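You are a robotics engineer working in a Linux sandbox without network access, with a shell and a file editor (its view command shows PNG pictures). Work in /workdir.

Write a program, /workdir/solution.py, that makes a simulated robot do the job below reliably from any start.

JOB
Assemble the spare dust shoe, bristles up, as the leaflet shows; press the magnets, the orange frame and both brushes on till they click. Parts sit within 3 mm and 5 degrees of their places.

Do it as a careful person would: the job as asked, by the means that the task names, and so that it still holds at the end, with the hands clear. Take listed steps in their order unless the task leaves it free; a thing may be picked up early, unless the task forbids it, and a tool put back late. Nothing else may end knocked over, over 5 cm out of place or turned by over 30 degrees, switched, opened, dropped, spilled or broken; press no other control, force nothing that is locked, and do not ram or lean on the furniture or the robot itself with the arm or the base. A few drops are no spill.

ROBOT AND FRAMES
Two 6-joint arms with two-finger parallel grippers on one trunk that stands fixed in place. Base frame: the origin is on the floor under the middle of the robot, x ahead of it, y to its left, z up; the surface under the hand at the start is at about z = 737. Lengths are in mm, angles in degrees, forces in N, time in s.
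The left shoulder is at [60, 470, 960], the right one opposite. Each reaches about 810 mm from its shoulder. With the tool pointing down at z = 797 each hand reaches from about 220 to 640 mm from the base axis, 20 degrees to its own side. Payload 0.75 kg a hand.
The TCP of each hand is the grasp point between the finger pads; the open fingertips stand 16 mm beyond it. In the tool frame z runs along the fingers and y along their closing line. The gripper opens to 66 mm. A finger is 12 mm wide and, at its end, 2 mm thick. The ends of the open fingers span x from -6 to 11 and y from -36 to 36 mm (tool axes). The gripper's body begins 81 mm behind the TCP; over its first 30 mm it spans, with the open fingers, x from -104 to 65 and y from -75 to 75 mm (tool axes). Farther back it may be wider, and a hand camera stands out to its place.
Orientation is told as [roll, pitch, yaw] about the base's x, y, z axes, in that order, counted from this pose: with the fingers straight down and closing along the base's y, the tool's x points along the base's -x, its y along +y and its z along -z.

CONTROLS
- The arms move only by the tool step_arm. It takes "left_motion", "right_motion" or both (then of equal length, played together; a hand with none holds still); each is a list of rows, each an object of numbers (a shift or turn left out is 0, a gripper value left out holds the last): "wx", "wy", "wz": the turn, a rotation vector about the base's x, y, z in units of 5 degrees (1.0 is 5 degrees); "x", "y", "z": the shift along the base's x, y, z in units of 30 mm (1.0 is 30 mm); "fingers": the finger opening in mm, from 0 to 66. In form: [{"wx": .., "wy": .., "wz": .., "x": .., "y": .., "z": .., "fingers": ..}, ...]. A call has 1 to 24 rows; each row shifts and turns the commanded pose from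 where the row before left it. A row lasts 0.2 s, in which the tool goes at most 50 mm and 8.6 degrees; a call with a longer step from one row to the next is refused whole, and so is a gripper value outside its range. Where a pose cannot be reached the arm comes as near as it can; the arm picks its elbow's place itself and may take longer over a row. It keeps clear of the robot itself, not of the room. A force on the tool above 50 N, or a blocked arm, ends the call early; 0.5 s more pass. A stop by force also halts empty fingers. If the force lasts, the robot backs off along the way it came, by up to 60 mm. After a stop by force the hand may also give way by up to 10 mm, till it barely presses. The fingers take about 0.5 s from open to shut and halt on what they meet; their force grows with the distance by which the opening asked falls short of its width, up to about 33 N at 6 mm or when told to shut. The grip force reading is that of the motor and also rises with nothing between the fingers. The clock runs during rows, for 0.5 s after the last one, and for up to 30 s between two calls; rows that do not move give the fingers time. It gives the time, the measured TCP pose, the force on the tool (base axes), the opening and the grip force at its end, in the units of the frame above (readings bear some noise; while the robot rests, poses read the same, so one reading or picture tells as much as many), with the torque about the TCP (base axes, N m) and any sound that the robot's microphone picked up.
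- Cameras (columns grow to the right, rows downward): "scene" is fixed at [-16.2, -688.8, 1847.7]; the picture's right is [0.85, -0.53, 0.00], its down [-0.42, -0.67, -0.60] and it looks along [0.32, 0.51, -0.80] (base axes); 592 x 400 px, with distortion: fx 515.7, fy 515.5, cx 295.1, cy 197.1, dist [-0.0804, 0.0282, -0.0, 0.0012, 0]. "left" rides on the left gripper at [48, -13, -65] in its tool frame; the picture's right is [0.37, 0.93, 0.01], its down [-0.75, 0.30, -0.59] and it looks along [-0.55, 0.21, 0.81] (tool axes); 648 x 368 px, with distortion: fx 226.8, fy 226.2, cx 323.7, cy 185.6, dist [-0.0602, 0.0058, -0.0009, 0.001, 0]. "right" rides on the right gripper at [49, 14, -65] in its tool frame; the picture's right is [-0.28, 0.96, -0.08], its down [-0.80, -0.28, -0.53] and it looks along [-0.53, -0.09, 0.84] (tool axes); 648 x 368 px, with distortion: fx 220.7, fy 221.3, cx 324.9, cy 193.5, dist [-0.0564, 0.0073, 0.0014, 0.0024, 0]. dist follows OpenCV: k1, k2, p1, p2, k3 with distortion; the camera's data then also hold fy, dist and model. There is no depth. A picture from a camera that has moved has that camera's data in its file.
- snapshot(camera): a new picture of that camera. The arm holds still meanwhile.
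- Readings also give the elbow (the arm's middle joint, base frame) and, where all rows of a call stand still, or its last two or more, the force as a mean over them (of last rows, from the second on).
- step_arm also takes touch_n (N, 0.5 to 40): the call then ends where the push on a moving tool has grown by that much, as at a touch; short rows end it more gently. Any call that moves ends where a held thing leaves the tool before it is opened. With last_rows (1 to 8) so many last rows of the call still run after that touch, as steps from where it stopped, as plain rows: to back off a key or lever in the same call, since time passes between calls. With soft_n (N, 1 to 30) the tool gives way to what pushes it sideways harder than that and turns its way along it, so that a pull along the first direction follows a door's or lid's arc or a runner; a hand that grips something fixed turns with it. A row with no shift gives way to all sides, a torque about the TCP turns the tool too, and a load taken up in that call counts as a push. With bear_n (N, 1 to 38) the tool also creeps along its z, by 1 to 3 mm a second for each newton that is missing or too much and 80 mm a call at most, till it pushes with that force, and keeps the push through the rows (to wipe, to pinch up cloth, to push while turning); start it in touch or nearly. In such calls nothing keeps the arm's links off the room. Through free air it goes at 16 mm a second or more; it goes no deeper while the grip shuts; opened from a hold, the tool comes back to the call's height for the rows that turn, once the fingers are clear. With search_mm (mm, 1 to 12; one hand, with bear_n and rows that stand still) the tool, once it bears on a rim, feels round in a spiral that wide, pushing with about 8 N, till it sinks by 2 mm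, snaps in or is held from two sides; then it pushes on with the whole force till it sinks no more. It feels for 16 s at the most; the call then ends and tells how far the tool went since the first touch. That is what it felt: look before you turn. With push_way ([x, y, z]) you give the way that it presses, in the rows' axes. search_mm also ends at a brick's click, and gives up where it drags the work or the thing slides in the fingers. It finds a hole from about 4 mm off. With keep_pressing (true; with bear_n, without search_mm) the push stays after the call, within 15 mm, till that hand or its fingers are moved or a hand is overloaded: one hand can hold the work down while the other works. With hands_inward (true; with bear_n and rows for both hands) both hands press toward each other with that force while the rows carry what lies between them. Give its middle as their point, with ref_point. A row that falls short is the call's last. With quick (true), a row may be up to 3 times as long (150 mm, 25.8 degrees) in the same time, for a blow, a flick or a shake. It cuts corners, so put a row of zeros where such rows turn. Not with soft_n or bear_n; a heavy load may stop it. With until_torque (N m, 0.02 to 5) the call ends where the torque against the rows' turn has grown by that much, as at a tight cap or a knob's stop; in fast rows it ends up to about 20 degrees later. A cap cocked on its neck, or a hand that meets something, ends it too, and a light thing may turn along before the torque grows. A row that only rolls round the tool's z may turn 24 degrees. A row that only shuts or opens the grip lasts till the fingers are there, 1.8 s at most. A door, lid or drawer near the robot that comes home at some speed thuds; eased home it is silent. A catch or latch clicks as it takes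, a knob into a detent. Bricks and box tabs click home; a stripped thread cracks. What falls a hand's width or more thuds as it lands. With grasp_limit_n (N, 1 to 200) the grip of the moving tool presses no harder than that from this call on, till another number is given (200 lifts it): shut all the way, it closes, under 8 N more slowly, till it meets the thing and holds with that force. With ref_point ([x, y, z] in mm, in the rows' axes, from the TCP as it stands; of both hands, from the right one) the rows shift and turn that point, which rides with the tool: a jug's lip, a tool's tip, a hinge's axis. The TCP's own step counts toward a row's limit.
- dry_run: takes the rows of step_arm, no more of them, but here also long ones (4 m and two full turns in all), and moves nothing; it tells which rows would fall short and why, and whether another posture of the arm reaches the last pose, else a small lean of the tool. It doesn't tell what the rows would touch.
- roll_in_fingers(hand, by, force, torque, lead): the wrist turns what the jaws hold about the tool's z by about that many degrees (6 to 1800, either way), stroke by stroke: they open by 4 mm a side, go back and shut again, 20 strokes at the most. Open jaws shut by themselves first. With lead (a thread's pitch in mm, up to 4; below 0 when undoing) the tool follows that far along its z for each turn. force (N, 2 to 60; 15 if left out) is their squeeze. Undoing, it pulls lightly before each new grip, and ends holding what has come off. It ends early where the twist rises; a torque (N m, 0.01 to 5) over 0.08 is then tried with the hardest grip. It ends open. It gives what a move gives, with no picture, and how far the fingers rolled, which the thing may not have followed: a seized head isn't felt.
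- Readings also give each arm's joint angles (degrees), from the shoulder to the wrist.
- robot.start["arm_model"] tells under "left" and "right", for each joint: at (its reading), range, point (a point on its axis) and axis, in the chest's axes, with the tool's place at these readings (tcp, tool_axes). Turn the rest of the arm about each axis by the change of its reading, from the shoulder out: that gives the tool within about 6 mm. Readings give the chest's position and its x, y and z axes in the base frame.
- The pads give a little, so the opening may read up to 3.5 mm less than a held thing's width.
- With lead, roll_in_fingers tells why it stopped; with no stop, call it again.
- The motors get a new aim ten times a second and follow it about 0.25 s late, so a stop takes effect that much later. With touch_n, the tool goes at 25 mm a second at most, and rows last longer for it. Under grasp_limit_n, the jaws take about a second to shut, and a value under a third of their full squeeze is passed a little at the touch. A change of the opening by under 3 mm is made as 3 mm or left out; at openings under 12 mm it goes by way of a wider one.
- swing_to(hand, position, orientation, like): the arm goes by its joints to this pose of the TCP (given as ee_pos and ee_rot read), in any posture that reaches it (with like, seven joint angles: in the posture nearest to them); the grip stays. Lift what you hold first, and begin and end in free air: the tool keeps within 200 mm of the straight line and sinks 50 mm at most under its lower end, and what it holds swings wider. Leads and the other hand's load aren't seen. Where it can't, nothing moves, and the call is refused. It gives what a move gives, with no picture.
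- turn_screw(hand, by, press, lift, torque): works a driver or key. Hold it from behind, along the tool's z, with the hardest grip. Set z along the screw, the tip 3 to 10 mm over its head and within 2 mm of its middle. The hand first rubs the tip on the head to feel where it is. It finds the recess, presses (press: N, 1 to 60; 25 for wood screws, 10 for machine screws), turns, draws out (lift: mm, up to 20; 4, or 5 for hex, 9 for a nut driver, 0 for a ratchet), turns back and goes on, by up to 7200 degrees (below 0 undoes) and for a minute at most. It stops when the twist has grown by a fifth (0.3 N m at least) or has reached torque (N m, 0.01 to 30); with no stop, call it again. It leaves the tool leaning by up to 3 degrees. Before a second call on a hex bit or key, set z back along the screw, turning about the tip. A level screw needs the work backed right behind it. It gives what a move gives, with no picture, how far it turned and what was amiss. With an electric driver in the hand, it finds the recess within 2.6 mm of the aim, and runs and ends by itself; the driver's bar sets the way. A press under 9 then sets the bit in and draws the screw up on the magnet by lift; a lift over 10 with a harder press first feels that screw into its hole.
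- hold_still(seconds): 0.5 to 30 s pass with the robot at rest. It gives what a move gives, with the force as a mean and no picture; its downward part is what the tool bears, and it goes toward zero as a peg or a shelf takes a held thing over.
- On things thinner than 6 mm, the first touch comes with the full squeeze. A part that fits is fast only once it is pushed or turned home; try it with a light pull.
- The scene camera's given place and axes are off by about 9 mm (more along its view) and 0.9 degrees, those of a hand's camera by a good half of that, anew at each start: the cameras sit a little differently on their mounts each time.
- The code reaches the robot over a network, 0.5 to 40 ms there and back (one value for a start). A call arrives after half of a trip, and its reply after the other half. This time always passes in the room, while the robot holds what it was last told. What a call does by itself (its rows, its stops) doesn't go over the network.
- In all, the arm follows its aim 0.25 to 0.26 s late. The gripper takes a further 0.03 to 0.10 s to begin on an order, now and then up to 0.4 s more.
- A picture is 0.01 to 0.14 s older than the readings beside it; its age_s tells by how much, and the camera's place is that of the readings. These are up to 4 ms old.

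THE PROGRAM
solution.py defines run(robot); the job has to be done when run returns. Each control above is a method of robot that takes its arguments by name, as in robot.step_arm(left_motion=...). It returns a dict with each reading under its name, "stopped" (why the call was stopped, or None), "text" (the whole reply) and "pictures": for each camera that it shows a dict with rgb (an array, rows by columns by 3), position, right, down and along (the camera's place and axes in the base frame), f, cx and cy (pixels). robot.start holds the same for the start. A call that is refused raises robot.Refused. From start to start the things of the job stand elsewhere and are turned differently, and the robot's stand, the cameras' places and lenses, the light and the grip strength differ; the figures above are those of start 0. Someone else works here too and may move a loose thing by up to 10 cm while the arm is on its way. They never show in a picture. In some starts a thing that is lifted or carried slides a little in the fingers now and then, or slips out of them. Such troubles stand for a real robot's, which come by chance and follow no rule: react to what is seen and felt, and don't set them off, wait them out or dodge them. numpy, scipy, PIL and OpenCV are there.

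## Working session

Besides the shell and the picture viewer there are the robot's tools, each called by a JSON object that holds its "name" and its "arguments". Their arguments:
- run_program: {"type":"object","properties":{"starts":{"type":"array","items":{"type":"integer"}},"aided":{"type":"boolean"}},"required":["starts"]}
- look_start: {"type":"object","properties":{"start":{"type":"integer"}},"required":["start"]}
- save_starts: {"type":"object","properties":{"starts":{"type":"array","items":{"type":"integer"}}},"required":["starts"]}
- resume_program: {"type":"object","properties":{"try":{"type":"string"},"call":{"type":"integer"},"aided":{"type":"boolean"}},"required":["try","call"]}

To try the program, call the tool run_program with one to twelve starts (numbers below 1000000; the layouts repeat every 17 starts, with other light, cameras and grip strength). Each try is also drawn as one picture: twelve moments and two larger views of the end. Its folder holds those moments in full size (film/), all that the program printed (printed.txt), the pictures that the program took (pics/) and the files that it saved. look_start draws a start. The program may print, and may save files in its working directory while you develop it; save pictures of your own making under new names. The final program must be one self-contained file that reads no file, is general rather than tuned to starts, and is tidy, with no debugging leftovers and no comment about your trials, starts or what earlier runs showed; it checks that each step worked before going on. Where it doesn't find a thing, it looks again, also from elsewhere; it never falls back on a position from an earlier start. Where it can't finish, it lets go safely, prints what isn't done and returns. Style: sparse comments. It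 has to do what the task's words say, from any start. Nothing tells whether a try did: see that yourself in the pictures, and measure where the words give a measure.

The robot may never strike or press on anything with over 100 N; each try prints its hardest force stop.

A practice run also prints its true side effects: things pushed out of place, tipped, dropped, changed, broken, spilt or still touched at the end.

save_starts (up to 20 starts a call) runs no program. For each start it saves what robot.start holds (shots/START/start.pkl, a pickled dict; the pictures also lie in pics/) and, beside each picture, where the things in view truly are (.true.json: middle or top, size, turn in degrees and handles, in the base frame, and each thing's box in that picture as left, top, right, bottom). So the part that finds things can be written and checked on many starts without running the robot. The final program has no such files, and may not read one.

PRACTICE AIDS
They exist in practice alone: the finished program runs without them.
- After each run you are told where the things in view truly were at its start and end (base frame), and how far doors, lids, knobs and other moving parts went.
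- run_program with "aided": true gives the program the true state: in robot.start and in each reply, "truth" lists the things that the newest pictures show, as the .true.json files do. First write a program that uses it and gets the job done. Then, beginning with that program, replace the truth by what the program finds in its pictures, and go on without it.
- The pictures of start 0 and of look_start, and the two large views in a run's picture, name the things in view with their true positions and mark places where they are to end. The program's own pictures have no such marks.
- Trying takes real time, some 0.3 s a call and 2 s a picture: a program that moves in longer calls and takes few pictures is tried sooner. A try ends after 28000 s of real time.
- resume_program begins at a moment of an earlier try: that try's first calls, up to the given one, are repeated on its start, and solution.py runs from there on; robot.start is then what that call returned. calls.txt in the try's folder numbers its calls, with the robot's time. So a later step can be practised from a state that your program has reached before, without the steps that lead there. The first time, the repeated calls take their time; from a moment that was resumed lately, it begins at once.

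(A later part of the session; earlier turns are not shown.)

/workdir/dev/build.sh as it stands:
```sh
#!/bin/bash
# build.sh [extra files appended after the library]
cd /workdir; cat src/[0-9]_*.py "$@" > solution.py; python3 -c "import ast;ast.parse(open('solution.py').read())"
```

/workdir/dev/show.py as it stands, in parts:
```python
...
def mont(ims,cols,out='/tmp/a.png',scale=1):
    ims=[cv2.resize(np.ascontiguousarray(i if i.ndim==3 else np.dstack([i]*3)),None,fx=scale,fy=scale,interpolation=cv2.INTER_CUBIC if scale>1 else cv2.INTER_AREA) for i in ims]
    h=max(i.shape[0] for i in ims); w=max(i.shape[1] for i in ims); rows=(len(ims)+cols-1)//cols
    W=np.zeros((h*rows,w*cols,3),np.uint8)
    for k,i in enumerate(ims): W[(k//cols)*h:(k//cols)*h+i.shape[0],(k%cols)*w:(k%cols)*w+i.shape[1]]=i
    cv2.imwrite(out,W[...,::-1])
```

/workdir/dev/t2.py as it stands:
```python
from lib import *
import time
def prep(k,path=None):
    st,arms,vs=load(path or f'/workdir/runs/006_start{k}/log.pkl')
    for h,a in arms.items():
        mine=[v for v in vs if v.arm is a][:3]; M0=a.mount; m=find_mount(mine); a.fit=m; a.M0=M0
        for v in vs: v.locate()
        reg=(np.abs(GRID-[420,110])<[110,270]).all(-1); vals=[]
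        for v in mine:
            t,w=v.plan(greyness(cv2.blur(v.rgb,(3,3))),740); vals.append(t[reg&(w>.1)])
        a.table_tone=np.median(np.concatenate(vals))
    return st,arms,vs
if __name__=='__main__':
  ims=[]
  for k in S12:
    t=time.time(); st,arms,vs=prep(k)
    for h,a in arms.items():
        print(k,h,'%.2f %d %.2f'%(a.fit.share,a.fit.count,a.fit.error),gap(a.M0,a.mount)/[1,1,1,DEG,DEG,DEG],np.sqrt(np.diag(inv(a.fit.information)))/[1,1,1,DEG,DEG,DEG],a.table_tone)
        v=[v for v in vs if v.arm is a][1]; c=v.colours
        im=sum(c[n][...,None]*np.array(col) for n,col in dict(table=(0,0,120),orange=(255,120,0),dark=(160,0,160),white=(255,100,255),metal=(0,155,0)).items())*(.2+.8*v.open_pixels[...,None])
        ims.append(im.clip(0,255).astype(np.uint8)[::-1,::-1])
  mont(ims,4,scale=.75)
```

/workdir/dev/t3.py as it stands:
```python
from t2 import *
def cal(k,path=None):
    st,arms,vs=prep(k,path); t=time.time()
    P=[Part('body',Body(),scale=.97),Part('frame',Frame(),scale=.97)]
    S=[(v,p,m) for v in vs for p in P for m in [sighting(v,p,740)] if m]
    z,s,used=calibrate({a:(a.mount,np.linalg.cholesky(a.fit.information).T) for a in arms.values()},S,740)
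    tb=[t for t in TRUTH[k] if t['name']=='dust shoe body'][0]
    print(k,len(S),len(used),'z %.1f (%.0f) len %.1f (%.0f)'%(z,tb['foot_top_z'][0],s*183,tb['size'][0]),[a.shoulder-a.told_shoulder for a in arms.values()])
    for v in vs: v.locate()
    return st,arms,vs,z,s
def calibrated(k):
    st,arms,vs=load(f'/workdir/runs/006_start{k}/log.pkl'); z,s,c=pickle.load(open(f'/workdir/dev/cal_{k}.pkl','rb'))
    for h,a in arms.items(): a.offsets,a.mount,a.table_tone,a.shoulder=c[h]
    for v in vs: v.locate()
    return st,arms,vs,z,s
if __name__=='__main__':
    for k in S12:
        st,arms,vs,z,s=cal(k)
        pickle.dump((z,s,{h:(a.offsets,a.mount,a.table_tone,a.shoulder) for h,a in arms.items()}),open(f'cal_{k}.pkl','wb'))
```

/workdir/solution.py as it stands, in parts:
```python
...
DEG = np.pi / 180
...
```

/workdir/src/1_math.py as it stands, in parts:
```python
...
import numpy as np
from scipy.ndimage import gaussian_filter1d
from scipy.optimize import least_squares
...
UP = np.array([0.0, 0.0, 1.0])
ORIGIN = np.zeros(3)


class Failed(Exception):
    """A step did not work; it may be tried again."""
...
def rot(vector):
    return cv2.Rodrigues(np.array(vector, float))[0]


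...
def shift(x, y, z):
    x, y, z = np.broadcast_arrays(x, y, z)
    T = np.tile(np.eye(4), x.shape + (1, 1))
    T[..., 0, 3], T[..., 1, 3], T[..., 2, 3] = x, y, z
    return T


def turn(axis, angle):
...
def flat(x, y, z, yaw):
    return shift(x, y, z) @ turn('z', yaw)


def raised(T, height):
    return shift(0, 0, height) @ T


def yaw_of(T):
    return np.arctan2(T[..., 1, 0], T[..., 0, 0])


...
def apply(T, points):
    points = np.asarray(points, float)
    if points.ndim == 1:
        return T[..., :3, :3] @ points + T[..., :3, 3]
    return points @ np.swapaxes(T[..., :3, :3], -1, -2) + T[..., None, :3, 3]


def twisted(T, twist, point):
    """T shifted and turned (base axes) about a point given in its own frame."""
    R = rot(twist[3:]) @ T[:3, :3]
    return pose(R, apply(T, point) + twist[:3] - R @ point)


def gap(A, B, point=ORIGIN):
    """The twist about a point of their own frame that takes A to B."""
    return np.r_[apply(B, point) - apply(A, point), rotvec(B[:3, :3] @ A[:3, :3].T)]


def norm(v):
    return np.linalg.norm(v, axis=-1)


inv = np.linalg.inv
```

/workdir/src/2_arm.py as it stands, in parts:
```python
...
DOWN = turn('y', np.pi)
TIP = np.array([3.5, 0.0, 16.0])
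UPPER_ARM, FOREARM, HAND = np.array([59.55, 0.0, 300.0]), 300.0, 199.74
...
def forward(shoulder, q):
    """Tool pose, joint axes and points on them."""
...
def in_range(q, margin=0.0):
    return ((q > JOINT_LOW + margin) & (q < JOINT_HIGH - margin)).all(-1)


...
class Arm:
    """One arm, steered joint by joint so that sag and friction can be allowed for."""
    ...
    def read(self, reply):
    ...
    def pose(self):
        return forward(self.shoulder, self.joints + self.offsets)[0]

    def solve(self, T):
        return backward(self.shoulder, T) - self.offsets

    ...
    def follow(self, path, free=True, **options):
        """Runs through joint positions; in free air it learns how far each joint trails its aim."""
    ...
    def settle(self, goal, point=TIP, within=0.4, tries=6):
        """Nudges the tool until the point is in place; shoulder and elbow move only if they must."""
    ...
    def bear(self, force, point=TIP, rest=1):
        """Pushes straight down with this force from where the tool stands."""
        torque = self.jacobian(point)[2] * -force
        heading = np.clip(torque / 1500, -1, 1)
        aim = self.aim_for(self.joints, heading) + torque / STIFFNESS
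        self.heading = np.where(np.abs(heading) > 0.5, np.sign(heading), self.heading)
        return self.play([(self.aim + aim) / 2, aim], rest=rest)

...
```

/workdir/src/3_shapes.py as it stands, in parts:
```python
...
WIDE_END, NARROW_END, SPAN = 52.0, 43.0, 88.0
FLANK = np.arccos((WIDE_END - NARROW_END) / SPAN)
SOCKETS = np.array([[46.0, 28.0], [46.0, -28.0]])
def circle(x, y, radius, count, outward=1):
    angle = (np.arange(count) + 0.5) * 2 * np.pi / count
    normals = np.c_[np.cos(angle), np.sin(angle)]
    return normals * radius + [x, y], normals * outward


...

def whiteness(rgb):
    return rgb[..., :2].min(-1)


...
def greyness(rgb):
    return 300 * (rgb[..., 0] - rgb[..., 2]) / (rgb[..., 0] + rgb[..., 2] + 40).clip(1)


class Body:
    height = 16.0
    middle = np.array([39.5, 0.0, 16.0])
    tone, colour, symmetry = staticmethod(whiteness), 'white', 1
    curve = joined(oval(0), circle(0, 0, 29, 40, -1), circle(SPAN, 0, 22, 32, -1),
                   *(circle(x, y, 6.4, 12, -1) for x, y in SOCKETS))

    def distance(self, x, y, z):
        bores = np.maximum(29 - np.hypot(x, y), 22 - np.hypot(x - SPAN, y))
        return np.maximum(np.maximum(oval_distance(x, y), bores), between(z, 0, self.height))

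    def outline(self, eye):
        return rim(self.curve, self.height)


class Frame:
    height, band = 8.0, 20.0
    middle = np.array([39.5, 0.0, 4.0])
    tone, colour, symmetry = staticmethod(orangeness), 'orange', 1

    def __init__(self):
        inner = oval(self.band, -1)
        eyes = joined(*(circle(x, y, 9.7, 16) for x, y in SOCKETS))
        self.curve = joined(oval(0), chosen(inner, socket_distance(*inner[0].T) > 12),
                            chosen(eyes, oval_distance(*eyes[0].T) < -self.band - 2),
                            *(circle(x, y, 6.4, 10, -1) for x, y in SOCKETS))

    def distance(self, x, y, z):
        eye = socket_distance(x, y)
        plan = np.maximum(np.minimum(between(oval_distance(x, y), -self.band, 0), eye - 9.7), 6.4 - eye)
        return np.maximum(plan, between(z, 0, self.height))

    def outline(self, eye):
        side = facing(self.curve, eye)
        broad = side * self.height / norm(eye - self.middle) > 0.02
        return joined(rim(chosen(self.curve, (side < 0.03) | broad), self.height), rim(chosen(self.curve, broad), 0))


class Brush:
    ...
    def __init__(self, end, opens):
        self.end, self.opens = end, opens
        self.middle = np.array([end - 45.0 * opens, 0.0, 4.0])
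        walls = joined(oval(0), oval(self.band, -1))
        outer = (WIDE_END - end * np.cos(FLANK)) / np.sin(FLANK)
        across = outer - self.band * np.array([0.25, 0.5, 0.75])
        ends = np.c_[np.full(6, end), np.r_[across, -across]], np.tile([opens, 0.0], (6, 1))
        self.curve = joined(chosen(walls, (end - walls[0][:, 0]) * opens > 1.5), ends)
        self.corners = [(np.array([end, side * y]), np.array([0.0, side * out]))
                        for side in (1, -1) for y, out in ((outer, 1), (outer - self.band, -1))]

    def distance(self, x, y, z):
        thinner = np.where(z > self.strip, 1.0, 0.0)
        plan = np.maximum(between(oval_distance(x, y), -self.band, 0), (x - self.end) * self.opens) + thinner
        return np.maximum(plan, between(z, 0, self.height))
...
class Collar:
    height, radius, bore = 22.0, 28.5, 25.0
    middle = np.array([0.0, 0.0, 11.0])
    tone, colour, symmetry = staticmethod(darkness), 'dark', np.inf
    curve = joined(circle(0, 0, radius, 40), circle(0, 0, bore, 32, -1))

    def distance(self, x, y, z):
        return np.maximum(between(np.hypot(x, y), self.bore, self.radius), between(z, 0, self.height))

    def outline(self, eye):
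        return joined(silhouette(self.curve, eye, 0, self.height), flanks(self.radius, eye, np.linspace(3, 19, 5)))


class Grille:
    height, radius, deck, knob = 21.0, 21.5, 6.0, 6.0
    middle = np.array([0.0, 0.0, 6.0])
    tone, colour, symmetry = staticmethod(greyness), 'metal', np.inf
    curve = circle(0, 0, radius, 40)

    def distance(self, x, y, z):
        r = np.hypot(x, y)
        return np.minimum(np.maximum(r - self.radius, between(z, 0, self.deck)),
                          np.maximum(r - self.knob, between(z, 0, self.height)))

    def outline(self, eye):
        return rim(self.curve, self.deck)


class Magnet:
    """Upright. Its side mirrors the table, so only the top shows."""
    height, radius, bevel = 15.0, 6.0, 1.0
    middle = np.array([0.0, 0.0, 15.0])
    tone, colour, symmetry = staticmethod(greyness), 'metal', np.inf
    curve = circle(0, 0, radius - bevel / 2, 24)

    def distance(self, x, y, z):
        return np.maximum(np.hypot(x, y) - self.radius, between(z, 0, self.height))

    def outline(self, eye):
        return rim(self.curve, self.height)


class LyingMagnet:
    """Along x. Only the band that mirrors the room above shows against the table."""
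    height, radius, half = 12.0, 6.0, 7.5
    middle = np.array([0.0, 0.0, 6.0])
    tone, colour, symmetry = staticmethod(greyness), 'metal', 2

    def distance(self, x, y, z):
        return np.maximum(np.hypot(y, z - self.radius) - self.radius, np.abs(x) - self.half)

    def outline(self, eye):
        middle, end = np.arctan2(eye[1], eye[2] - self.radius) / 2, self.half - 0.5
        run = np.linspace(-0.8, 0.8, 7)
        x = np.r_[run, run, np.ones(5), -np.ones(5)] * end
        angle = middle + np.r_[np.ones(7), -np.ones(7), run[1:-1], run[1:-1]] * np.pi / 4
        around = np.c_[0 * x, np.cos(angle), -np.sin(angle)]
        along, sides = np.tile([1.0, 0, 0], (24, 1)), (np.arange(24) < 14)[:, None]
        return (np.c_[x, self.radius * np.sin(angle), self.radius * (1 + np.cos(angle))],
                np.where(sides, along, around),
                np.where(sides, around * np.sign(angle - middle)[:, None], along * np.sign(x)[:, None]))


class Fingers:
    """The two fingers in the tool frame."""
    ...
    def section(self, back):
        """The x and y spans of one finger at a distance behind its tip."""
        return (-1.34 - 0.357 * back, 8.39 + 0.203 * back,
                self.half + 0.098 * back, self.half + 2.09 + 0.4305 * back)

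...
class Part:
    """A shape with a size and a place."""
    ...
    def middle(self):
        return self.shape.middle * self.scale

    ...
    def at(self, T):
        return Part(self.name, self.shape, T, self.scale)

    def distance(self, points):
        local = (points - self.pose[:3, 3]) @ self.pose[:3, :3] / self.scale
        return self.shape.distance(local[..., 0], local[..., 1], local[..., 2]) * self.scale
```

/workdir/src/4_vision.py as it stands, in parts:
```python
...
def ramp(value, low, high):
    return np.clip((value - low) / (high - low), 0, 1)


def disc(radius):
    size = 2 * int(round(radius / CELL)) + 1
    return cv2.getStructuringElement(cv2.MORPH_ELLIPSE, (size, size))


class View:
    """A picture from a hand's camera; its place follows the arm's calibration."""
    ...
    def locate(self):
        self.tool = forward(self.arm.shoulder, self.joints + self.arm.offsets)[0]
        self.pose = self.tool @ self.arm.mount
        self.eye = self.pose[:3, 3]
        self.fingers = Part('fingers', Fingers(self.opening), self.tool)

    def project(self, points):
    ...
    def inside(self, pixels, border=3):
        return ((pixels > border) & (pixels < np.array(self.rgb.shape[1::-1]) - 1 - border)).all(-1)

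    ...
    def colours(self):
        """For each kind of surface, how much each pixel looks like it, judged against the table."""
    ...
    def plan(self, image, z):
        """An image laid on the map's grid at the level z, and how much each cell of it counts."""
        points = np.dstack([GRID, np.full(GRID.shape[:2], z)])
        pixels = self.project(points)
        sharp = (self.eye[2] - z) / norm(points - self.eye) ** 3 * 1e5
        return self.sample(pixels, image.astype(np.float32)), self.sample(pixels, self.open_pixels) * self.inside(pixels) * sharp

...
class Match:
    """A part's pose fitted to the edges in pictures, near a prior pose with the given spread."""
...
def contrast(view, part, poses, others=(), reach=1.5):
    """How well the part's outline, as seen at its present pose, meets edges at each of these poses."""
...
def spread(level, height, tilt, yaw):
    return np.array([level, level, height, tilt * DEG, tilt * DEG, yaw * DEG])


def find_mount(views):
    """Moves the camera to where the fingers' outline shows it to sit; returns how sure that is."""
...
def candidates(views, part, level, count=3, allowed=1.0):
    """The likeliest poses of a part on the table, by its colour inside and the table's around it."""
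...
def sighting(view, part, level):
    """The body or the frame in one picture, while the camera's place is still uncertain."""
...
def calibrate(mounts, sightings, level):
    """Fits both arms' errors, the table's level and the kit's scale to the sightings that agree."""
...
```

```bash
cd /workdir && python3 - <<'E'
p='src/3_shapes.py'; s=open(p).read()
s=s.replace('''def whiteness(rgb):''','''def wall_grips(x, radius, angles, z, width):
    """Grips across a round wall: x, y, the fingertips' height, the closing direction and the width."""
    return [(x + radius * np.cos(a), radius * np.sin(a), z, a, width) for a in np.array(angles) * DEG]


def flank_grips(places, inset, z, width):
    return [(x, side * (WIDE_END - inset - x * np.cos(FLANK)) / np.sin(FLANK), z, side * FLANK, width)
            for x in places for side in (1, -1)]


def whiteness(rgb):''')
s=s.replace('''                   *(circle(x, y, 6.4, 12, -1) for x, y in SOCKETS))

''','''                   *(circle(x, y, 6.4, 12, -1) for x, y in SOCKETS))
    grips = ([(47.5, 0, 9, 0, 39)] + wall_grips(0, 40, range(75, 300, 15), 9, 24)
             + wall_grips(SPAN, 32, range(-105, 120, 15), 9, 22))

''')
s=s.replace('''staticmethod(orangeness), 'orange', 1
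''','''staticmethod(orangeness), 'orange', 1
    grips = (flank_grips([46.5], 14.6, 1.5, 29) + wall_grips(SPAN, 33, range(-90, 105, 30), 1.5, 20)
             + wall_grips(0, 42, range(90, 285, 30), 1.5, 20))
''')
s=s.replace('''                        for side in (1, -1) for y, out in ((outer, 1), (outer - self.band, -1))]
''','''                        for side in (1, -1) for y, out in ((outer, 1), (outer - self.band, -1))]
        x, radius, apex = (0, WIDE_END, 180) if opens > 0 else (SPAN, NARROW_END, 0)
        self.grips = (wall_grips(x, radius - self.band / 2, np.arange(-90, 91, 15) + apex, 1.5, self.band)
                      + flank_grips([end - 25 * opens], self.band / 2, 1.5, self.band))
''')
s=s.replace('''circle(0, 0, bore, 32, -1))
''','''circle(0, 0, bore, 32, -1))
    grips = wall_grips(0, 0, range(0, 180, 15), 12, 57)
''')
s=s.replace('''    curve = circle(0, 0, radius, 40)
''','''    curve = circle(0, 0, radius, 40)
    grips = wall_grips(0, 0, range(0, 180, 15), 11, 12)
''')
s=s.replace('''    curve = circle(0, 0, radius - bevel / 2, 24)
''','''    curve = circle(0, 0, radius - bevel / 2, 24)
    grips = wall_grips(0, 0, range(0, 180, 15), 6, 12)
''')
s=s.replace('''staticmethod(greyness), 'metal', 2
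''','''staticmethod(greyness), 'metal', 2
    grips = [(0, 0, 1.5, np.pi / 2, 12), (0, 0, 1.5, 0, 15)]
''')
s=s.replace('''    def distance(self, points):
        local =''','''    def volume(self, step):
        """Points that fill the part, in its own frame."""
        points = np.mgrid[-54:135:step, -54:55:step, 0:47:step].reshape(3, -1)
        return points.T[self.shape.distance(*points) < step / 2] * self.scale

    def distance(self, points):
        local =''')
open(p,'w').write(s)
E
cat > src/5_bench.py <<'E'
# ---------------------------------------------------------------- the bench

HOVER = 75.0
PLATFORM_EDGE, PLATFORM_TOP = 212.0, 838.0


def box(x0, x1, y, z0, z1):
    """Points on the skin of a box that lies evenly about y = 0."""
    axes = [np.linspace(a, b, int((b - a) / 22) + 2) for a, b in ((x0, x1), (-y, y), (z0, z1))]
    return np.array([p for p in itertools.product(*axes) if p[0] in (x0, x1) or abs(p[1]) == y or p[2] == z1])


HAND_SKIN = np.vstack([box(-30, 30, 75, -105, -65), box(-104, -40, 22, -135, -93), box(40, 66, 30, -85, -55),
                       box(-38, 38, 38, -225, -150)[::2]])


def finger_edges(opening):
    back = np.array([0, 6, 14, 26, 42, 62.0])
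    x0, x1, y0, y1 = Fingers(opening).section(back)
    return np.vstack([np.c_[x, side * y, TIP[2] - back] for x in (x0, x1) for y in (y0, y1) for side in (1, -1)])


def on_map(chart, points):
    cells = np.rint((points[..., :2] - GRID[0, 0]) / CELL).astype(int)
    return chart[cells[..., 0].clip(0, chart.shape[0] - 1), cells[..., 1].clip(0, chart.shape[1] - 1)]


class Bench:
    """The table, the parts on it and whatever else stands there."""

    def __init__(self, level, scale):
        self.level, self.scale = level, scale
        self.parts, self.fitted = [], []
        self.fixed = np.zeros(GRID.shape[:2], np.float32)
        self.bare = np.ones(GRID.shape[:2], bool)

    def others(self, part):
        return [other for other in self.parts if other is not part and other.pose is not None]

    def footprint(self, part):
        """The distance of each cell of the map from a part."""
        return part.distance(np.dstack([GRID, np.full(GRID.shape[:2], part.pose[2, 3] + 4)]))

    def chart(self, views):
        """Maps the free table, and the height of all that is no part, from where the table shows."""
        seen = []
        for view in views:
            free = cv2.erode(view.colours['table'].astype(np.float32), np.ones((3, 3)))
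            for part in self.others(None):
                pixels = view.project(apply(part.pose, part.volume(3)))
                mask = np.zeros_like(free)
                mask[tuple(np.rint(pixels[view.inside(pixels, 0)]).astype(int).T[::-1])] = 1
                free = np.maximum(free, cv2.dilate(mask, disc(6 + 12 * view.focal[0] / norm(part.place - view.eye))))
            seen.append(free)
        height = np.full(GRID.shape[:2], np.inf)
        for z in (90, 70, 56, 44, 34, 26, 18, 10, 0):
            for view, free in zip(views, seen):
                value, weight = view.plan(free, self.level + z)
                height[(value > 0.7) & (weight > 0.08)] = z
        self.bare = cv2.morphologyEx((height == 0).astype(np.uint8), cv2.MORPH_OPEN, disc(6)) > 0
        depth = cv2.distanceTransform((~self.bare).astype(np.uint8), cv2.DIST_L2, 3) * CELL
        behind = np.cumsum(cv2.erode(self.bare.astype(np.uint8), np.ones((1, 21))), 0) > 20
        self.fixed = np.minimum(height, np.where(behind, np.minimum(30 + 2.2 * depth, 290), 0)).astype(np.float32)
        self.fixed[GRID[..., 0] < PLATFORM_EDGE] = PLATFORM_TOP - self.level

    def skyline(self, skipped=()):
        """The height of everything but the skipped parts."""
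        heights = self.fixed.copy()
        for part in self.others(None):
            if part not in skipped:
                top = part.pose[2, 3] - self.level + getattr(part.shape, 'top', part.shape.height) * part.scale
                heights = np.maximum(heights, np.float32(top) * (self.footprint(part) < 1.5))
        return heights + np.float32(self.level)


def headroom(chart, points):
    return (points[..., 2] - on_map(chart, points)).min(-1)


E
cat > dev/t6.py <<'E'
from t3 import *
ims=[]
for k in S12:
    st,arms,vs,z,s=calibrated(k); b=Bench(z,s); t=time.time()
    for n,sh,c in(('dust shoe body',Body(),2),('brush frame',Frame(),2),('wide brush',Brush(45,1),3),('narrow brush',Brush(47,-1),3),('spindle collar',Collar(),2),('hose grille',Grille(),3),('magnet plug',LyingMagnet(),5),('magnet plug',LyingMagnet(),5)):
        p=Part(n,sh,scale=s); o=[]
        allowed=np.all([b.footprint(q)>8 for q in b.parts],0)
        for sc,T in candidates(vs,p,z,c,allowed):
            m=Match(vs,p.at(T),spread(5,.5,.1,10 if sh.symmetry==1 else 40),b.parts,radii=(4,4,2.5,2.5,1.5)); o.append((sc*m.share,m.pose))
        o.sort(key=lambda a:-a[0]); p.pose=o[0][1]; b.parts.append(p); print(n.split()[-1],[int(a[0]*100) for a in o],end=' ')
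    t1=time.time(); b.chart(vs); print(k,'%.1f %.1f'%(t1-t,time.time()-t1))
    h=b.skyline()-z; im=np.dstack([np.sqrt(h/290)*255,np.sqrt(b.fixed/290)*255,b.bare*120]).astype(np.uint8); ims.append(im[::-1,::-1])
mont(ims,4,scale=1.3)
E
cd dev && python3 t6.py
```

```text
body [54, 13] frame [67, 5] brush [40, 10, 10] brush [46, 10, 4] collar [21, 3] grille [73, 16, 6] plug [63, 58, 27, 20, 13] plug [58, 27, 20, 13, 13] 0 5.9 1.0
body [58, 17] frame [72, 36] brush [52, 19, 10] brush [51, 27, 9] collar [43, 9] grille [65, 7, 2] plug [64, 40, 26, 14, 13] plug [40, 26, 16, 14, 13] 2 6.2 1.1
body [58, 17] frame [67, 36] brush [49, 35, 9] brush [50, 28, 9] collar [45, 0] grille [48, 19, 15] plug [53, 28, 21, 17, 16] plug [28, 21, 21, 17, 16] 3 6.5 1.0
body [49, 17] frame [72, 3] brush [46, 30, 9] brush [49, 15, 11] collar [46, 2] grille [65, 15, 10] plug [63, 60, 20, 20, 15] plug [60, 26, 20, 20, 15] 5 6.3 1.2
body [60, 18] frame [73, 7] brush [52, 15, 15] brush [47, 22, 6] collar [46, 4] grille [59, 21, 14] plug [48, 41, 25, 15, 13] plug [41, 25, 19, 15, 13] 6 6.6 1.0
body [59, 17] frame [67, 6] brush [37, 20, 7] brush [55, 12, 9] collar [38, 0] grille [76, 7, 7] plug [47, 47, 24, 22, 20] plug [47, 24, 22, 21, 20] 7 6.2 1.0
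body [61, 16] frame [58, 4] brush [44, 10, 6] brush [49, 14, 5] collar [36, 10] grille [48, 14, 10] plug [75, 65, 24, 17, 15] plug [65, 24, 18, 17, 15] 10 5.7 0.9
body [55, 18] frame [72, 37] brush [55, 13, 10] brush [37, 27, 10] collar [44, 0] grille [68, 17, 4] plug [55, 34, 21, 18, 15] plug [49, 34, 21, 18, 15] 12 6.0 1.0
body [55, 17] frame [59, 33] brush [53, 13, 12] brush [44, 40, 38] collar [44, 2] grille [57, 20, 13] plug [69, 59, 23, 17, 13] plug [59, 23, 17, 15, 13] 13 6.3 1.0
body [54, 16] frame [75, 4] brush [55, 11, 9] brush [45, 44, 10] collar [31, 6] grille [47, 16, 12] plug [70, 30, 23, 20, 16] plug [30, 25, 23, 20, 16] 14 6.0 1.0
body [56, 17] frame [70, 4] brush [51, 38, 13] brush [46, 41, 10] collar [46, 1] grille [73, 14, 6] plug [77, 36, 25, 20, 18] plug [36, 25, 21, 20, 18] 15 5.9 0.9
body [57, 16] frame [65, 3] brush [47, 9, 4] brush [53, 14, 9] collar [44, 0] grille [80, 11, 10] plug [59, 59, 23, 21, 14] plug [59, 23, 21, 18, 14] 16 5.2 0.9/workdir/dev/t6.py:12: RuntimeWarning: invalid value encountered in sqrt
  h=b.skyline()-z; im=np.dstack([np.sqrt(h/290)*255,np.sqrt(b.fixed/290)*255,b.bare*120]).astype(np.uint8); ims.append(im[::-1,::-1])
/workdir/dev/t6.py:12: RuntimeWarning: invalid value encountered in cast
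  h=b.skyline()-z; im=np.dstack([np.sqrt(h/290)*255,np.sqrt(b.fixed/290)*255,b.bare*120]).astype(np.uint8); ims.append(im[::-1,::-1])
```

View /tmp/a.png

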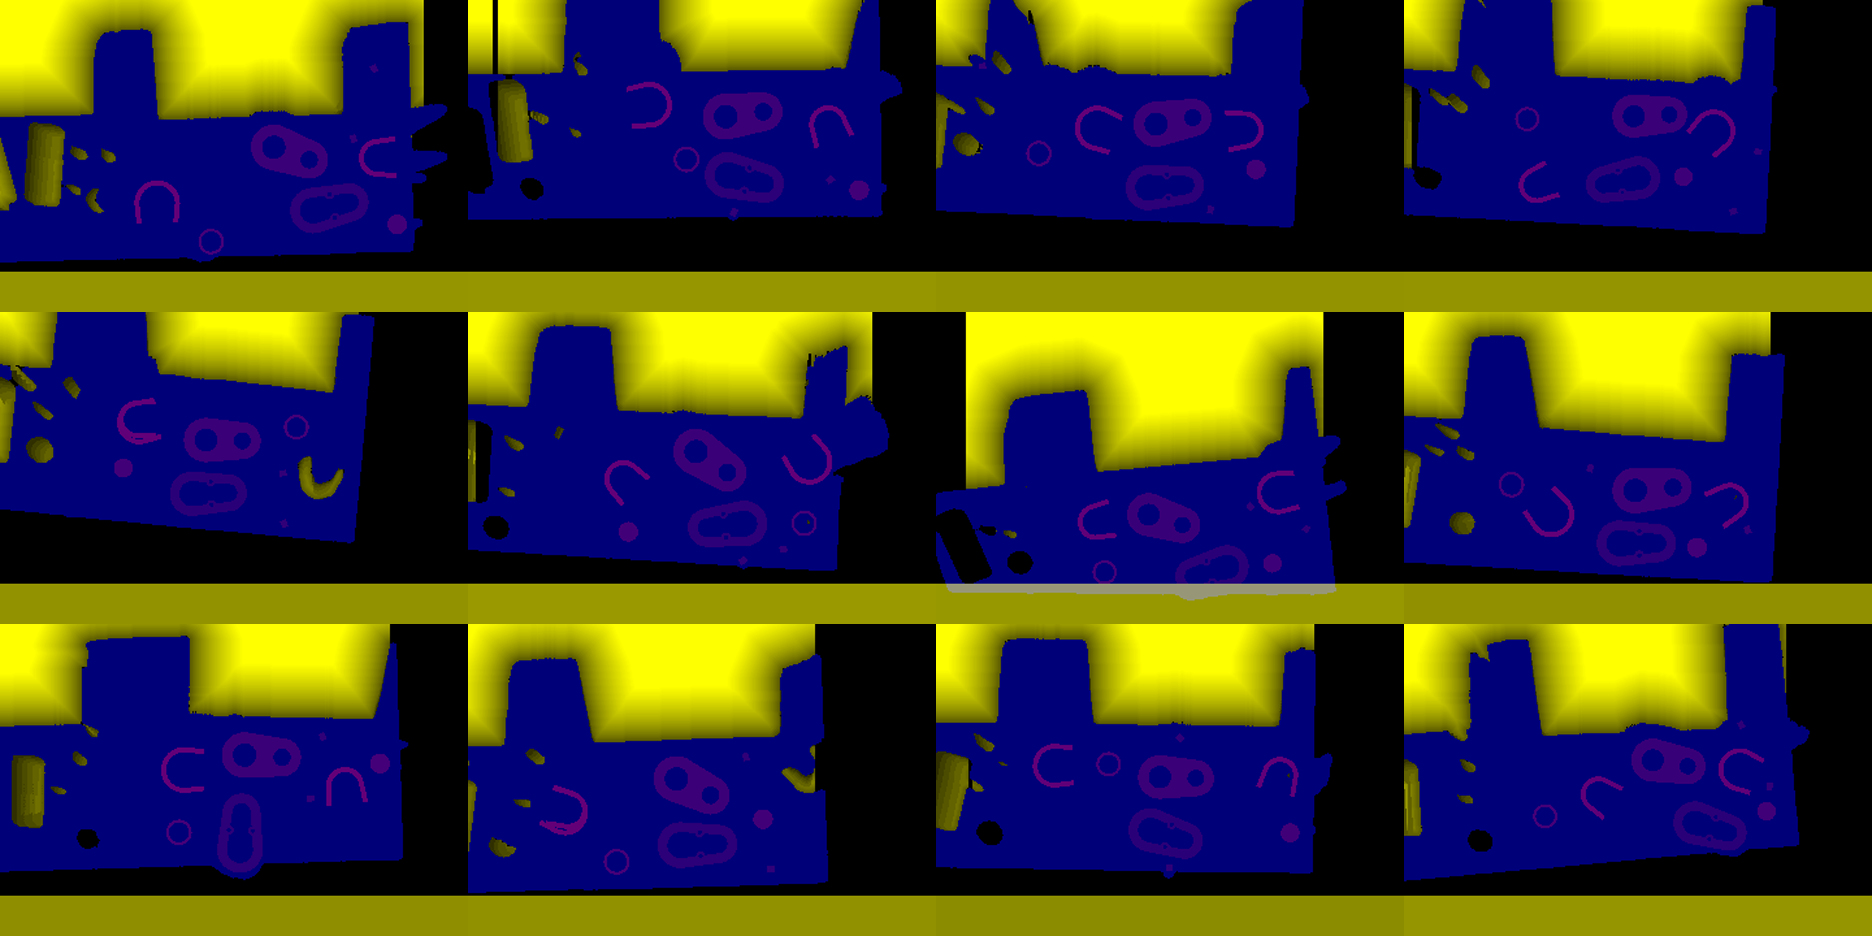

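```bash
cd /workdir && python3 - <<'E'
p='src/5_bench.py'; s=open(p).read()
a=s.index("    def chart(self"); b=s.index("    def skyline(")
s=s[:a]+'''    def chart(self, views):
        """Maps the free table, and the height of all that is no part, from where the table shows."""
        def shows(images, z):
            plans = [view.plan(image, self.level + z) for view, image in zip(views, images)]
            return np.any([(value > 0.7) & (weight > 0.08) for value, weight in plans], 0).astype(np.uint8)

        images = [cv2.erode(view.colours['table'].astype(np.float32), np.ones((3, 3))) for view in views]
        patches = cv2.findContours(cv2.morphologyEx(shows(images, 0), cv2.MORPH_OPEN, disc(9)),
                                   cv2.RETR_EXTERNAL, cv2.CHAIN_APPROX_SIMPLE)[0]
        table = cv2.fillConvexPoly(np.zeros(GRID.shape[:2], np.uint8), cv2.convexHull(max(patches, key=cv2.contourArea)), 1)
        for (view, image), part in itertools.product(zip(views, images), self.others(None)):
            pixels = view.project(apply(part.pose, part.volume(3)))
            mask = np.zeros_like(image)
            mask[tuple(np.rint(pixels[view.inside(pixels, 0)]).astype(int).T[::-1])] = 1
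            np.maximum(image, cv2.dilate(mask, disc(6 + 12 * view.focal[0] / norm(part.place - view.eye))), out=image)
        height = np.full(table.shape, 290.0)
        for z in (90, 70, 56, 44, 34, 26, 18, 10, 0):
            height[shows(images, z) > 0] = z
        self.bare = cv2.morphologyEx(table * (height == 0), cv2.MORPH_OPEN, disc(6))
        depth = cv2.distanceTransform(1 - self.bare, cv2.DIST_L2, 3) * CELL
        behind = np.cumsum(cv2.erode(table, disc(24)), 0) > 0
        self.fixed = (np.minimum(height, 30 + 2.2 * depth) * behind).astype(np.float32)
        self.fixed[GRID[..., 0] < PLATFORM_EDGE] = PLATFORM_TOP - self.level

    def guesses(self, views, part):
        """Where a part may lie in these views, best first, each with a mark from 0 to 1."""
        others, found = self.others(part), []
        allowed = np.all([self.footprint(other) > 6 for other in others], 0)
        for score, T in candidates(views, part, self.level, 6, allowed):
            loose = spread(5, 0.5, 0.1, 10 if part.shape.symmetry == 1 else 40)
            match = Match(views, part.at(T), loose, others, radii=(5, 4, 2.5, 2.5, 1.5))
            points = apply(match.pose, part.volume(4))
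            if all((other.distance(points) < 0).mean() < 0.08 for other in others):
                found.append((score * match.share, match.pose))
        return sorted(found, key=lambda guess: -guess[0])

'''+s[b:]
s=s.replace("self.bare = np.ones(GRID.shape[:2], bool)","self.bare = np.ones(GRID.shape[:2], np.uint8)")
a=s.index("def headroom(")
s=s[:a].rstrip()+'''

    def spots(self, part, count, keep_free=()):
        """Poses on the table with room for a part."""
        free = self.bare * (self.skyline([part]) < self.level + 1)
        for ghost in keep_free:
            free = free * (self.footprint(ghost) > 30)
        room = cv2.distanceTransform(free.astype(np.uint8), cv2.DIST_L2, 5) * CELL
        points = part.volume(6)
        cells = RANDOM.choice(GRID[room > 14], 6000)
        poses = flat(*cells.T, self.level, RANDOM.uniform(-np.pi, np.pi, len(cells))) @ shift(-part.middle[0], 0, 0)
        return poses[on_map(room, apply(poses, points[points[:, 2] < 1][::2])).min(1) > 14][:count]


def headroom(chart, points):
    return (points[..., 2] - on_map(chart, points)).min(-1)


class Grips:
    """The ways to hold a part, as tool poses in its frame, leaning about the closing line."""

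    def __init__(self, bench, part, grips=None, leans=(0, -12, 12, -24, 24, -36, 36), margin=16):
        rows = itertools.product(part.shape.grips if grips is None else grips, (0, np.pi), leans)
        x, y, z, across, width, half_turn, lean = np.array([(*grip, a, b * DEG) for grip, a, b in rows]).T
        self.poses = (flat(x * part.scale, y * part.scale, z * part.scale, across + half_turn - np.pi / 2)
                      @ shift(3 * np.sin(lean), 0, 4.9 * np.abs(np.sin(lean))) @ turn('y', -lean) @ DOWN @ shift(*-TIP))
        self.bench, self.lean, self.width = bench, lean, width * part.scale
        self.lever = np.hypot(x - part.shape.middle[0], y)
        self.fingers = np.array([finger_edges(min(w + margin, 66)) for w in self.width])

    def costs(self, arm, poses, skipped, only=True):
        """How awkward each grip is with the part at each pose; infinite where the hand does not get there."""
        tools = np.asarray(poses)[:, None] @ self.poses
        q = arm.solve(tools)
        fits = in_range(q, 3 * DEG) & in_range(arm.solve(raised(tools, HOVER)), 1 * DEG) & only
        skyline = self.bench.skyline(skipped[:1])
        skin = apply(tools[fits], HAND_SKIN)
        fingers = apply(tools[fits], self.fingers[np.nonzero(fits)[1]])
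        clear = ((headroom(cv2.dilate(skyline, disc(15)), skin) > 7)
                 & (headroom(cv2.dilate(self.bench.skyline(skipped), disc(6)), fingers) > 0))
        cost = np.full(fits.shape, np.inf)
        cost[fits] = np.where(clear, 0.4 * ramp(headroom(cv2.dilate(skyline, disc(30)), skin), 12, 0), np.inf)
        return (cost + 0.5 * ramp(q[..., 2], 62 * DEG, 39 * DEG) + 0.5 * ramp(q[..., 4], 35 * DEG, 17 * DEG)
                + 0.2 * ramp(np.abs(q[..., 5]), 90 * DEG, 170 * DEG) + 0.3 * np.abs(q[..., 3]))


'''
open(p,'w').write(s)
p='src/1_math.py'; s=open(p).read()
s=s.replace("ORIGIN = np.zeros(3)\n","ORIGIN = np.zeros(3)\nRANDOM = np.random.default_rng(0)\n")
open(p,'w').write(s)
p='src/3_shapes.py'; s=open(p).read()
s=s.replace("    height, band = 8.0, 20.0\n","    height, top, band = 8.0, 17.0, 20.0\n")
open(p,'w').write(s)
E
cat > src/6_hands.py <<'E'
# ---------------------------------------------------------------- looking and moving

TABLE_GUESS = 740.0


class Hands:
    """Both arms at the bench; one works while the other waits beside its shoulder."""

    def __init__(self, robot):
        self.robot = robot
        self.arms = [Arm(robot, 'left'), Arm(robot, 'right')]
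        self.bench = Bench(TABLE_GUESS, 0.97)
        self.working = None

    def look(self, arm):
        arm.read(self.robot.hold_still(seconds=0.5))
        return View(arm, self.robot.snapshot(camera=arm.side)['pictures'][arm.side])

    def route(self, arm, stations):
        """Joint positions through these stations, lifted over what is in the way; None if that fails."""
        skin = [HAND_SKIN, finger_edges(66), finger_edges(0)]
        if arm.load:
            skin.append(apply(arm.load.pose, arm.load.volume(8)))
        skyline = cv2.dilate(self.bench.skyline(), disc(18))
        path = []
        for a, b in zip(stations, stations[1:]):
            count = int(np.abs((b - a) / np.array([4, 4, 5, 8, 6, 8])).max() / DEG) + 2
            path += [a + (b - a) * (k + 1) / count for k in range(count)]
        tools = np.array([forward(arm.shoulder, q + arm.offsets)[0] for q in path])
        lifts = np.clip(22 - headroom(skyline, apply(tools, np.vstack(skin))), 0, None)
        lifts = maximum_filter1d(lifts, 3)
        path = arm.solve(np.array([raised(arm.pose, lifts[0]), *raised(tools, lifts), tools[-1]]))
        return path if lifts.max() < 90 and in_range(path, -5 * DEG).all() else None

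    def go(self, arm, goal, fingers=None):
        """Takes a hand through free air to a pose."""
        if self.working not in (None, arm):
            self.park(self.working)
        self.working = arm
        ends = [arm.joints, arm.solve(goal)]
        drawn_in = [np.r_[q[0], np.array([5, 88, 0, 87]) * DEG, q[5]] for q in ends]
        for stations in (ends, [ends[0], *drawn_in, ends[1]]):
            path = self.route(arm, stations)
            if path is not None:
                if not arm.follow(path, fingers=fingers, rest=1):
                    raise Failed(f'the {arm.side} hand was stopped on its way')
                return
        raise Failed(f'no free way for the {arm.side} hand')

    def park(self, arm):
        self.working = None
        self.go(arm, shift(300, arm.shoulder[1], 1020) @ DOWN)
        self.working = None

    def overview(self, arm):
        y, yaw = (230, -15) if arm.side == 'left' else (-120, 15)
        views = []
        for x, z, pitch in ((250, 980, 0), (370, 980, 0), (480, 950, -18)):
            self.go(arm, shift(x, y, z) @ turn('y', pitch * DEG) @ turn('z', yaw * DEG) @ DOWN, 66)
            views.append(self.look(arm))
        return views

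    def look_round(self, arm, target):
        """Views of a point from postures that differ in every joint."""
        views, sign = [], 1 if arm.side == 'left' else -1
        bearing = np.arctan2(*(target - arm.shoulder)[1::-1])
        for reach, swing, spin, height in ((400, 0, 0, 330), (540, -14, -70, 390), (540, 8, 60, 390), (545, 0, 150, 350)):
            wrist = apply(flat(*arm.shoulder[:2], target[2], bearing + sign * swing * DEG), [reach, 0, height])
            sight = (target - wrist) / norm(target - wrist)
            axis = np.cross(sight, UP)
            lean = pose(rot(axis / norm(axis) * np.arccos(-sight[2])), wrist + HAND * sight)
            goal = lean @ turn('z', bearing + sign * spin * DEG) @ DOWN
            if in_range(arm.solve(goal)):
                self.go(arm, goal, 66)
                views.append(self.look(arm))
        return views

    def survey(self):
        """Calibrates both arms on the body and the frame; returns the views taken."""
        marks = [Part('body', Body(), scale=self.bench.scale), Part('frame', Frame(), scale=self.bench.scale)]
        views, mounts, sightings = [], {}, []

        def note(new):
            views.extend(new)
            for view, part in itertools.product(new, marks):
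                match = sighting(view, part, TABLE_GUESS)
                if match:
                    sightings.append((view, part, match))

        for arm in self.arms:
            self.park(arm)
        for arm in self.arms:
            new = self.overview(arm)
            information = find_mount(new).information
            mounts[arm] = arm.mount, np.linalg.cholesky(information).T
            tones = []
            for view in new:
                view.locate()
                tone, weight = view.plan(greyness(cv2.blur(view.rgb, (3, 3))), TABLE_GUESS)
                tones.append(tone[(weight > 0.1) & (np.abs(GRID - [420, 110]) < [110, 270]).all(-1)])
            arm.table_tone = np.median(np.concatenate(tones))
            note(new)
        target = np.mean([part.at(T).place for part in marks for _, T in candidates(views, part, TABLE_GUESS, 1)], 0)
        for arm in self.arms[::-1]:
            note(self.look_round(arm, target))
        level, scale, _ = calibrate(mounts, sightings, TABLE_GUESS)
        self.bench = Bench(level, scale)
        for view in views:
            view.locate()
        return views

    def track(self, view, part, off=6.0):
        """Updates a part that lies about where it was; False if it is not seen there."""
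        shape, others = part.shape, self.bench.others(part)
        if view.arm.load and view.arm.load.name != part.name:
            others.append(view.arm.load.at(view.tool @ view.arm.load.pose))
        steps = np.linspace(-off, off, 2 * int(off / 1.2) + 1)
        yaws = {1: np.linspace(-off, off, 5), 2: np.arange(-90, 90, 12.0) * min(off / 6, 1)}.get(shape.symmetry, [0])
        starts = []
        for yaw in yaws:
            turned = twisted(part.pose, np.r_[0, 0, 0, 0, 0, yaw * DEG], part.middle)
            poses = shift(*np.array(list(itertools.product(steps, steps))).T, 0) @ turned
            scores = contrast(view, part.at(turned), poses, others, reach=2.0)
            starts.append((scores.max(), poses[scores.argmax()]))
        start = max(starts, key=lambda item: item[0])[1]
        match = Match([view], part.at(start), spread(3, 0.02, 0.01, 8 if len(yaws) > 1 else 0.01), others, radii=(4, 2.5, 1.5))
        if match.share > 0.55 and match.count > (30 if shape.symmetry == 1 else 10):
            part.pose = flat(*match.pose[:2, 3], part.pose[2, 3], yaw_of(match.pose))
            return match
        return None


E
sed -i 's/from scipy.ndimage import gaussian_filter1d/from scipy.ndimage import gaussian_filter1d, maximum_filter1d/' src/1_math.py
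cat > dev/dbg.py <<'E'
# ---- development only: logging
import pickle as _pk, builtins as _b
np.set_printoptions(precision=2, suppress=True, linewidth=200)
_LOG = []
_U = np.array([1, 1, 1, DEG, DEG, DEG])
_look = Hands.look
def _look2(self, arm):
    v = _look(self, arm)
    v.index = len(_LOG)
    _LOG.append(dict(tag='', side=arm.side, joints=v.joints, opening=v.opening,
                     pic=dict(rgb=v.rgb.astype(np.uint8), f=v.focal[0], fy=v.focal[1], cx=v.centre[0], cy=v.centre[1], dist=v.lens),
                     cal=(arm.offsets, arm.mount, getattr(arm, 'table_tone', 0), arm.shoulder), level=self.bench.level, scale=self.bench.scale,
                     parts=[(p.name, type(p.shape).__name__, p.pose) for p in self.bench.parts],
                     load=arm.load and (arm.load.name, type(arm.load.shape).__name__, arm.load.pose)))
    return v
Hands.look = _look2
_read = Arm.read
def _read2(self, reply):
    _read(self, reply)
    for line in reply['text'].split('\n'):
        if not line.startswith(('time', 'left_', 'right_', 'chest')) and reply is not self.robot.start and line.strip():
            print('   TEXT t=%.0f' % reply['time'], line[:160])
Arm.read = _read2
_track = Hands.track
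def _track2(self, view, part, *a, **k):
    before = part.pose
    m = _track(self, view, part, *a, **k)
    print('   track #%d' % view.index, part.name, 'LOST' if not m else '%s share %.2f n %d' % ((gap(before, part.pose, part.middle) / _U)[[0, 1, 5]], m.share, m.count))
    return m
Hands.track = _track2
def _save(robot):
    _pk.dump(({k: v for k, v in robot.start.items()}, _LOG), open('log.pkl', 'wb'))


E
cat > dev/x_1.py <<'E'
def setup(robot):
    H=Hands(robot); vs=H.survey(); b=H.bench
    for n,sh in(('body',Body()),('frame',Frame()),('wide brush',Brush(45,1)),('narrow brush',Brush(47,-1)),('collar',Collar()),('grille',Grille()),('magnet 1',LyingMagnet()),('magnet 2',LyingMagnet())):
        p=Part(n,sh,scale=b.scale); sc,T=b.guesses(vs,p)[0]; p.pose=flat(*T[:2,3],b.level,yaw_of(T)); b.parts.append(p); print(n,round(sc,2),p.place,round(yaw_of(T)/DEG))
    b.chart(vs); print('level',b.level,'scale',b.scale)
    return H,b,{p.name:p for p in b.parts}
def state(arm,b,tag): print('  ',tag,'tip',apply(arm.pose,TIP)-[0,0,b.level],'open',arm.opening,'F',arm.force)
def pick(H,arm,p,G,i):
    b=H.bench; g=G.poses[i]
    H.go(arm,raised(p.pose@g,HOVER),66); H.track(H.look(arm),p)
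    up=p.shape.height*p.scale+8-apply(g,TIP)[2]
    arm.line(raised(p.pose@g,up),fingers=G.width[i]+16,rest=1); H.track(H.look(arm),p,3)
    arm.line(p.pose@g,pace=5,rest=1); print('   arrive',gap(p.pose@g,arm.pose,TIP)/_U)
    print('   settle',arm.settle(p.pose@g,within=.6),gap(p.pose@g,arm.pose,TIP)/_U)
    arm.fingers(0); state(arm,b,'closed, width %.1f'%G.width[i]); H.track(H.look(arm),p,3)
    arm.load=p.at(inv(arm.pose)@p.pose); p.pose=None
    arm.line(raised(arm.pose,HOVER),rest=1); H.look(arm); state(arm,b,'lifted')
def put(H,arm,p,T,w):
    b=H.bench; goal=T@inv(arm.load.pose)
    H.go(arm,raised(goal,HOVER)); arm.line(raised(goal,8),rest=1); H.look(arm)
    arm.line(raised(goal,-.5),pace=3,rest=1,free=False); print('   put',gap(goal,arm.pose,TIP)/_U); state(arm,b,'down')
    arm.fingers(w+16); p.pose=T; p.shape=arm.load.shape; arm.load=None
    H.track(H.look(arm),p,3)
    arm.line(raised(arm.pose,HOVER),rest=1); H.track(H.look(arm),p,6)
def stand(H,p):
    b=H.bench
    G=Grips(b,p); c=np.array([G.costs(a,[p.pose],[p])[0]+abs(G.lean) for a in H.arms]); k,i=np.unravel_index(c.argmin(),c.shape)
    H.go(H.arms[k],raised(p.pose@G.poses[i],40),66); H.track(H.look(H.arms[k]),p)
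    G=Grips(b,p,p.shape.grips[:1],(-40,40)); up=Part(p.name,Magnet(),scale=b.scale); S=b.spots(up,500); best=[]
    G.poses=G.poses@shift(0,0,0)
    for i,g in enumerate(G.poses):
        d=np.sign(g[0,2]); G.poses[i]=shift(-d*3,0,0)@g
    for a in H.arms:
        c0=G.costs(a,[p.pose],[p])[0]
        for i in np.nonzero(np.isfinite(c0))[0]:
            d=np.sign(G.poses[i][0,2]); flip=shift(0,0,7.5*b.scale+.7)@turn('y',d*82*DEG)@shift(0,0,-6*b.scale)
            c=G.costs(a,S@flip,[p],np.arange(4)==i)[:,i]+c0[i]+ramp(norm(S[:,:2,3]-H.arms[0].shoulder[:2]),520,700)*3
            best.append((c.min(),a,i,S[c.argmin()],flip))
    print('stand',p.name,[round(x[0],2) for x in best])
    if not best: return False
    c,a,i,T,flip=min(best,key=lambda x:x[0]); print(a.side,'lean',G.lean[i]/DEG,T[:2,3])
    pick(H,a,p,G,i); a.load=up.at(a.load.pose@inv(flip)); put(H,a,p,T,12); return True
def move(H,p,goal,skip=(),lever=.02,grips=None):
    b=H.bench; G=Grips(b,p,grips); n=1 if p.shape.symmetry==1 else 24; goals=goal@turn('z',np.arange(n)*2*np.pi/n)
    c=np.array([G.costs(a,[p.pose],[p])+G.costs(a,goals,[p,*skip])+2*abs(G.lean)+lever*G.lever for a in H.arms]); k,j,i=np.unravel_index(c.argmin(),c.shape)
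    print('move',p.name,H.arms[k].side,'cost',c.min(),'lean',G.lean[i]/DEG,'lever',G.lever[i])
    if not np.isfinite(c.min()): return None,None,None
    pick(H,H.arms[k],p,G,i); return H.arms[k],goals[j],G.width[i]
def insert(H,p,body,local,depth,**k):
    b=H.bench; arm,T,w=move(H,p,body.pose@local,[body,*b.fitted],**k)
    if arm is None: return
    local=inv(body.pose)@T; pt=arm.load.pose[:3,3]
    goal=lambda h: raised(body.pose@local@inv(arm.load.pose),h)
    H.go(arm,goal(60)); H.track(H.look(arm),body); arm.line(goal(14),rest=1); H.track(H.look(arm),body,2)
    arm.line(goal(3),pace=4,rest=1); print('   settle',arm.settle(goal(3),pt,.3),gap(goal(3),arm.pose,pt)/_U); H.track(H.look(arm),body,2)
    print('   settle',arm.settle(goal(2),pt,.3),gap(goal(2),arm.pose,pt)/_U)
    for h in np.arange(0,-depth-.1,-2.):
        arm.line(goal(h),pt,rest=1,free=False); e=gap(goal(0),arm.pose,pt)/_U; print('   h',h,e,arm.force)
        if e[2]>h+3: break
    H.look(arm); arm.bear(6,pt); print('   bear',gap(goal(0),arm.pose,pt)/_U,arm.force); arm.bear(0,pt)
    p.pose=arm.pose@arm.load.pose; arm.load=None; arm.fingers(min(w+10,66)); arm.line(raised(arm.pose,HOVER),rest=1); arm.fingers(66); H.look(arm); b.fitted.append(p)
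    return arm
def press(H,arm,xy,top,forces=(5,10,15,20,25,30,35)):
    b=H.bench; d=xy-arm.shoulder[:2]; az=np.arctan2(d[1],d[0])
    for lean in range(0,40,5):
        T=flat(*xy,b.level+top,az)@turn('y',-lean*DEG)@DOWN@shift(*-TIP)
        if in_range(arm.solve(raised(T,70)),3*DEG): break
    print('press lean',lean); H.go(arm,raised(T,60),0); arm.line(raised(T,5),rest=1); arm.settle(raised(T,4),within=.5)
    for h in np.arange(2,-14,-2.):
        arm.line(raised(T,h),rest=1,free=False)
        if gap(T,arm.pose,TIP)[2]>h+1.5: break
    n=arm.clicks
    for f in forces:
        arm.bear(f,rest=2); print('   f',f,gap(T,arm.pose,TIP)/_U,'z',round(apply(arm.pose,TIP)[2]-b.level,1),arm.force)
        if arm.clicks>n: break
    arm.bear(0); arm.line(raised(T,60),rest=1,fingers=None); arm.fingers(66); H.look(arm)
E
cat > dev/x_1r.py <<'E'
def run(robot):
    try:
        H,b,P=setup(robot); s=b.scale; body=P['body']
        for k,n in enumerate(('magnet 1','magnet 2')):
            if stand(H,P[n]):
                arm=insert(H,P[n],body,shift(*SOCKETS[k]*s,16*s),6)
                if arm: press(H,arm,P[n].pose[:2,3],P[n].pose[2,3]-b.level+15*s)
        insert(H,P['collar'],body,shift(0,0,16*s),12)
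        insert(H,P['grille'],body,shift(SPAN*s,0,16*s),10)
    finally: _save(robot)
E
dev/build.sh dev/dbg.py dev/x_1.py dev/x_1r.py
```

```text
(no output)
```

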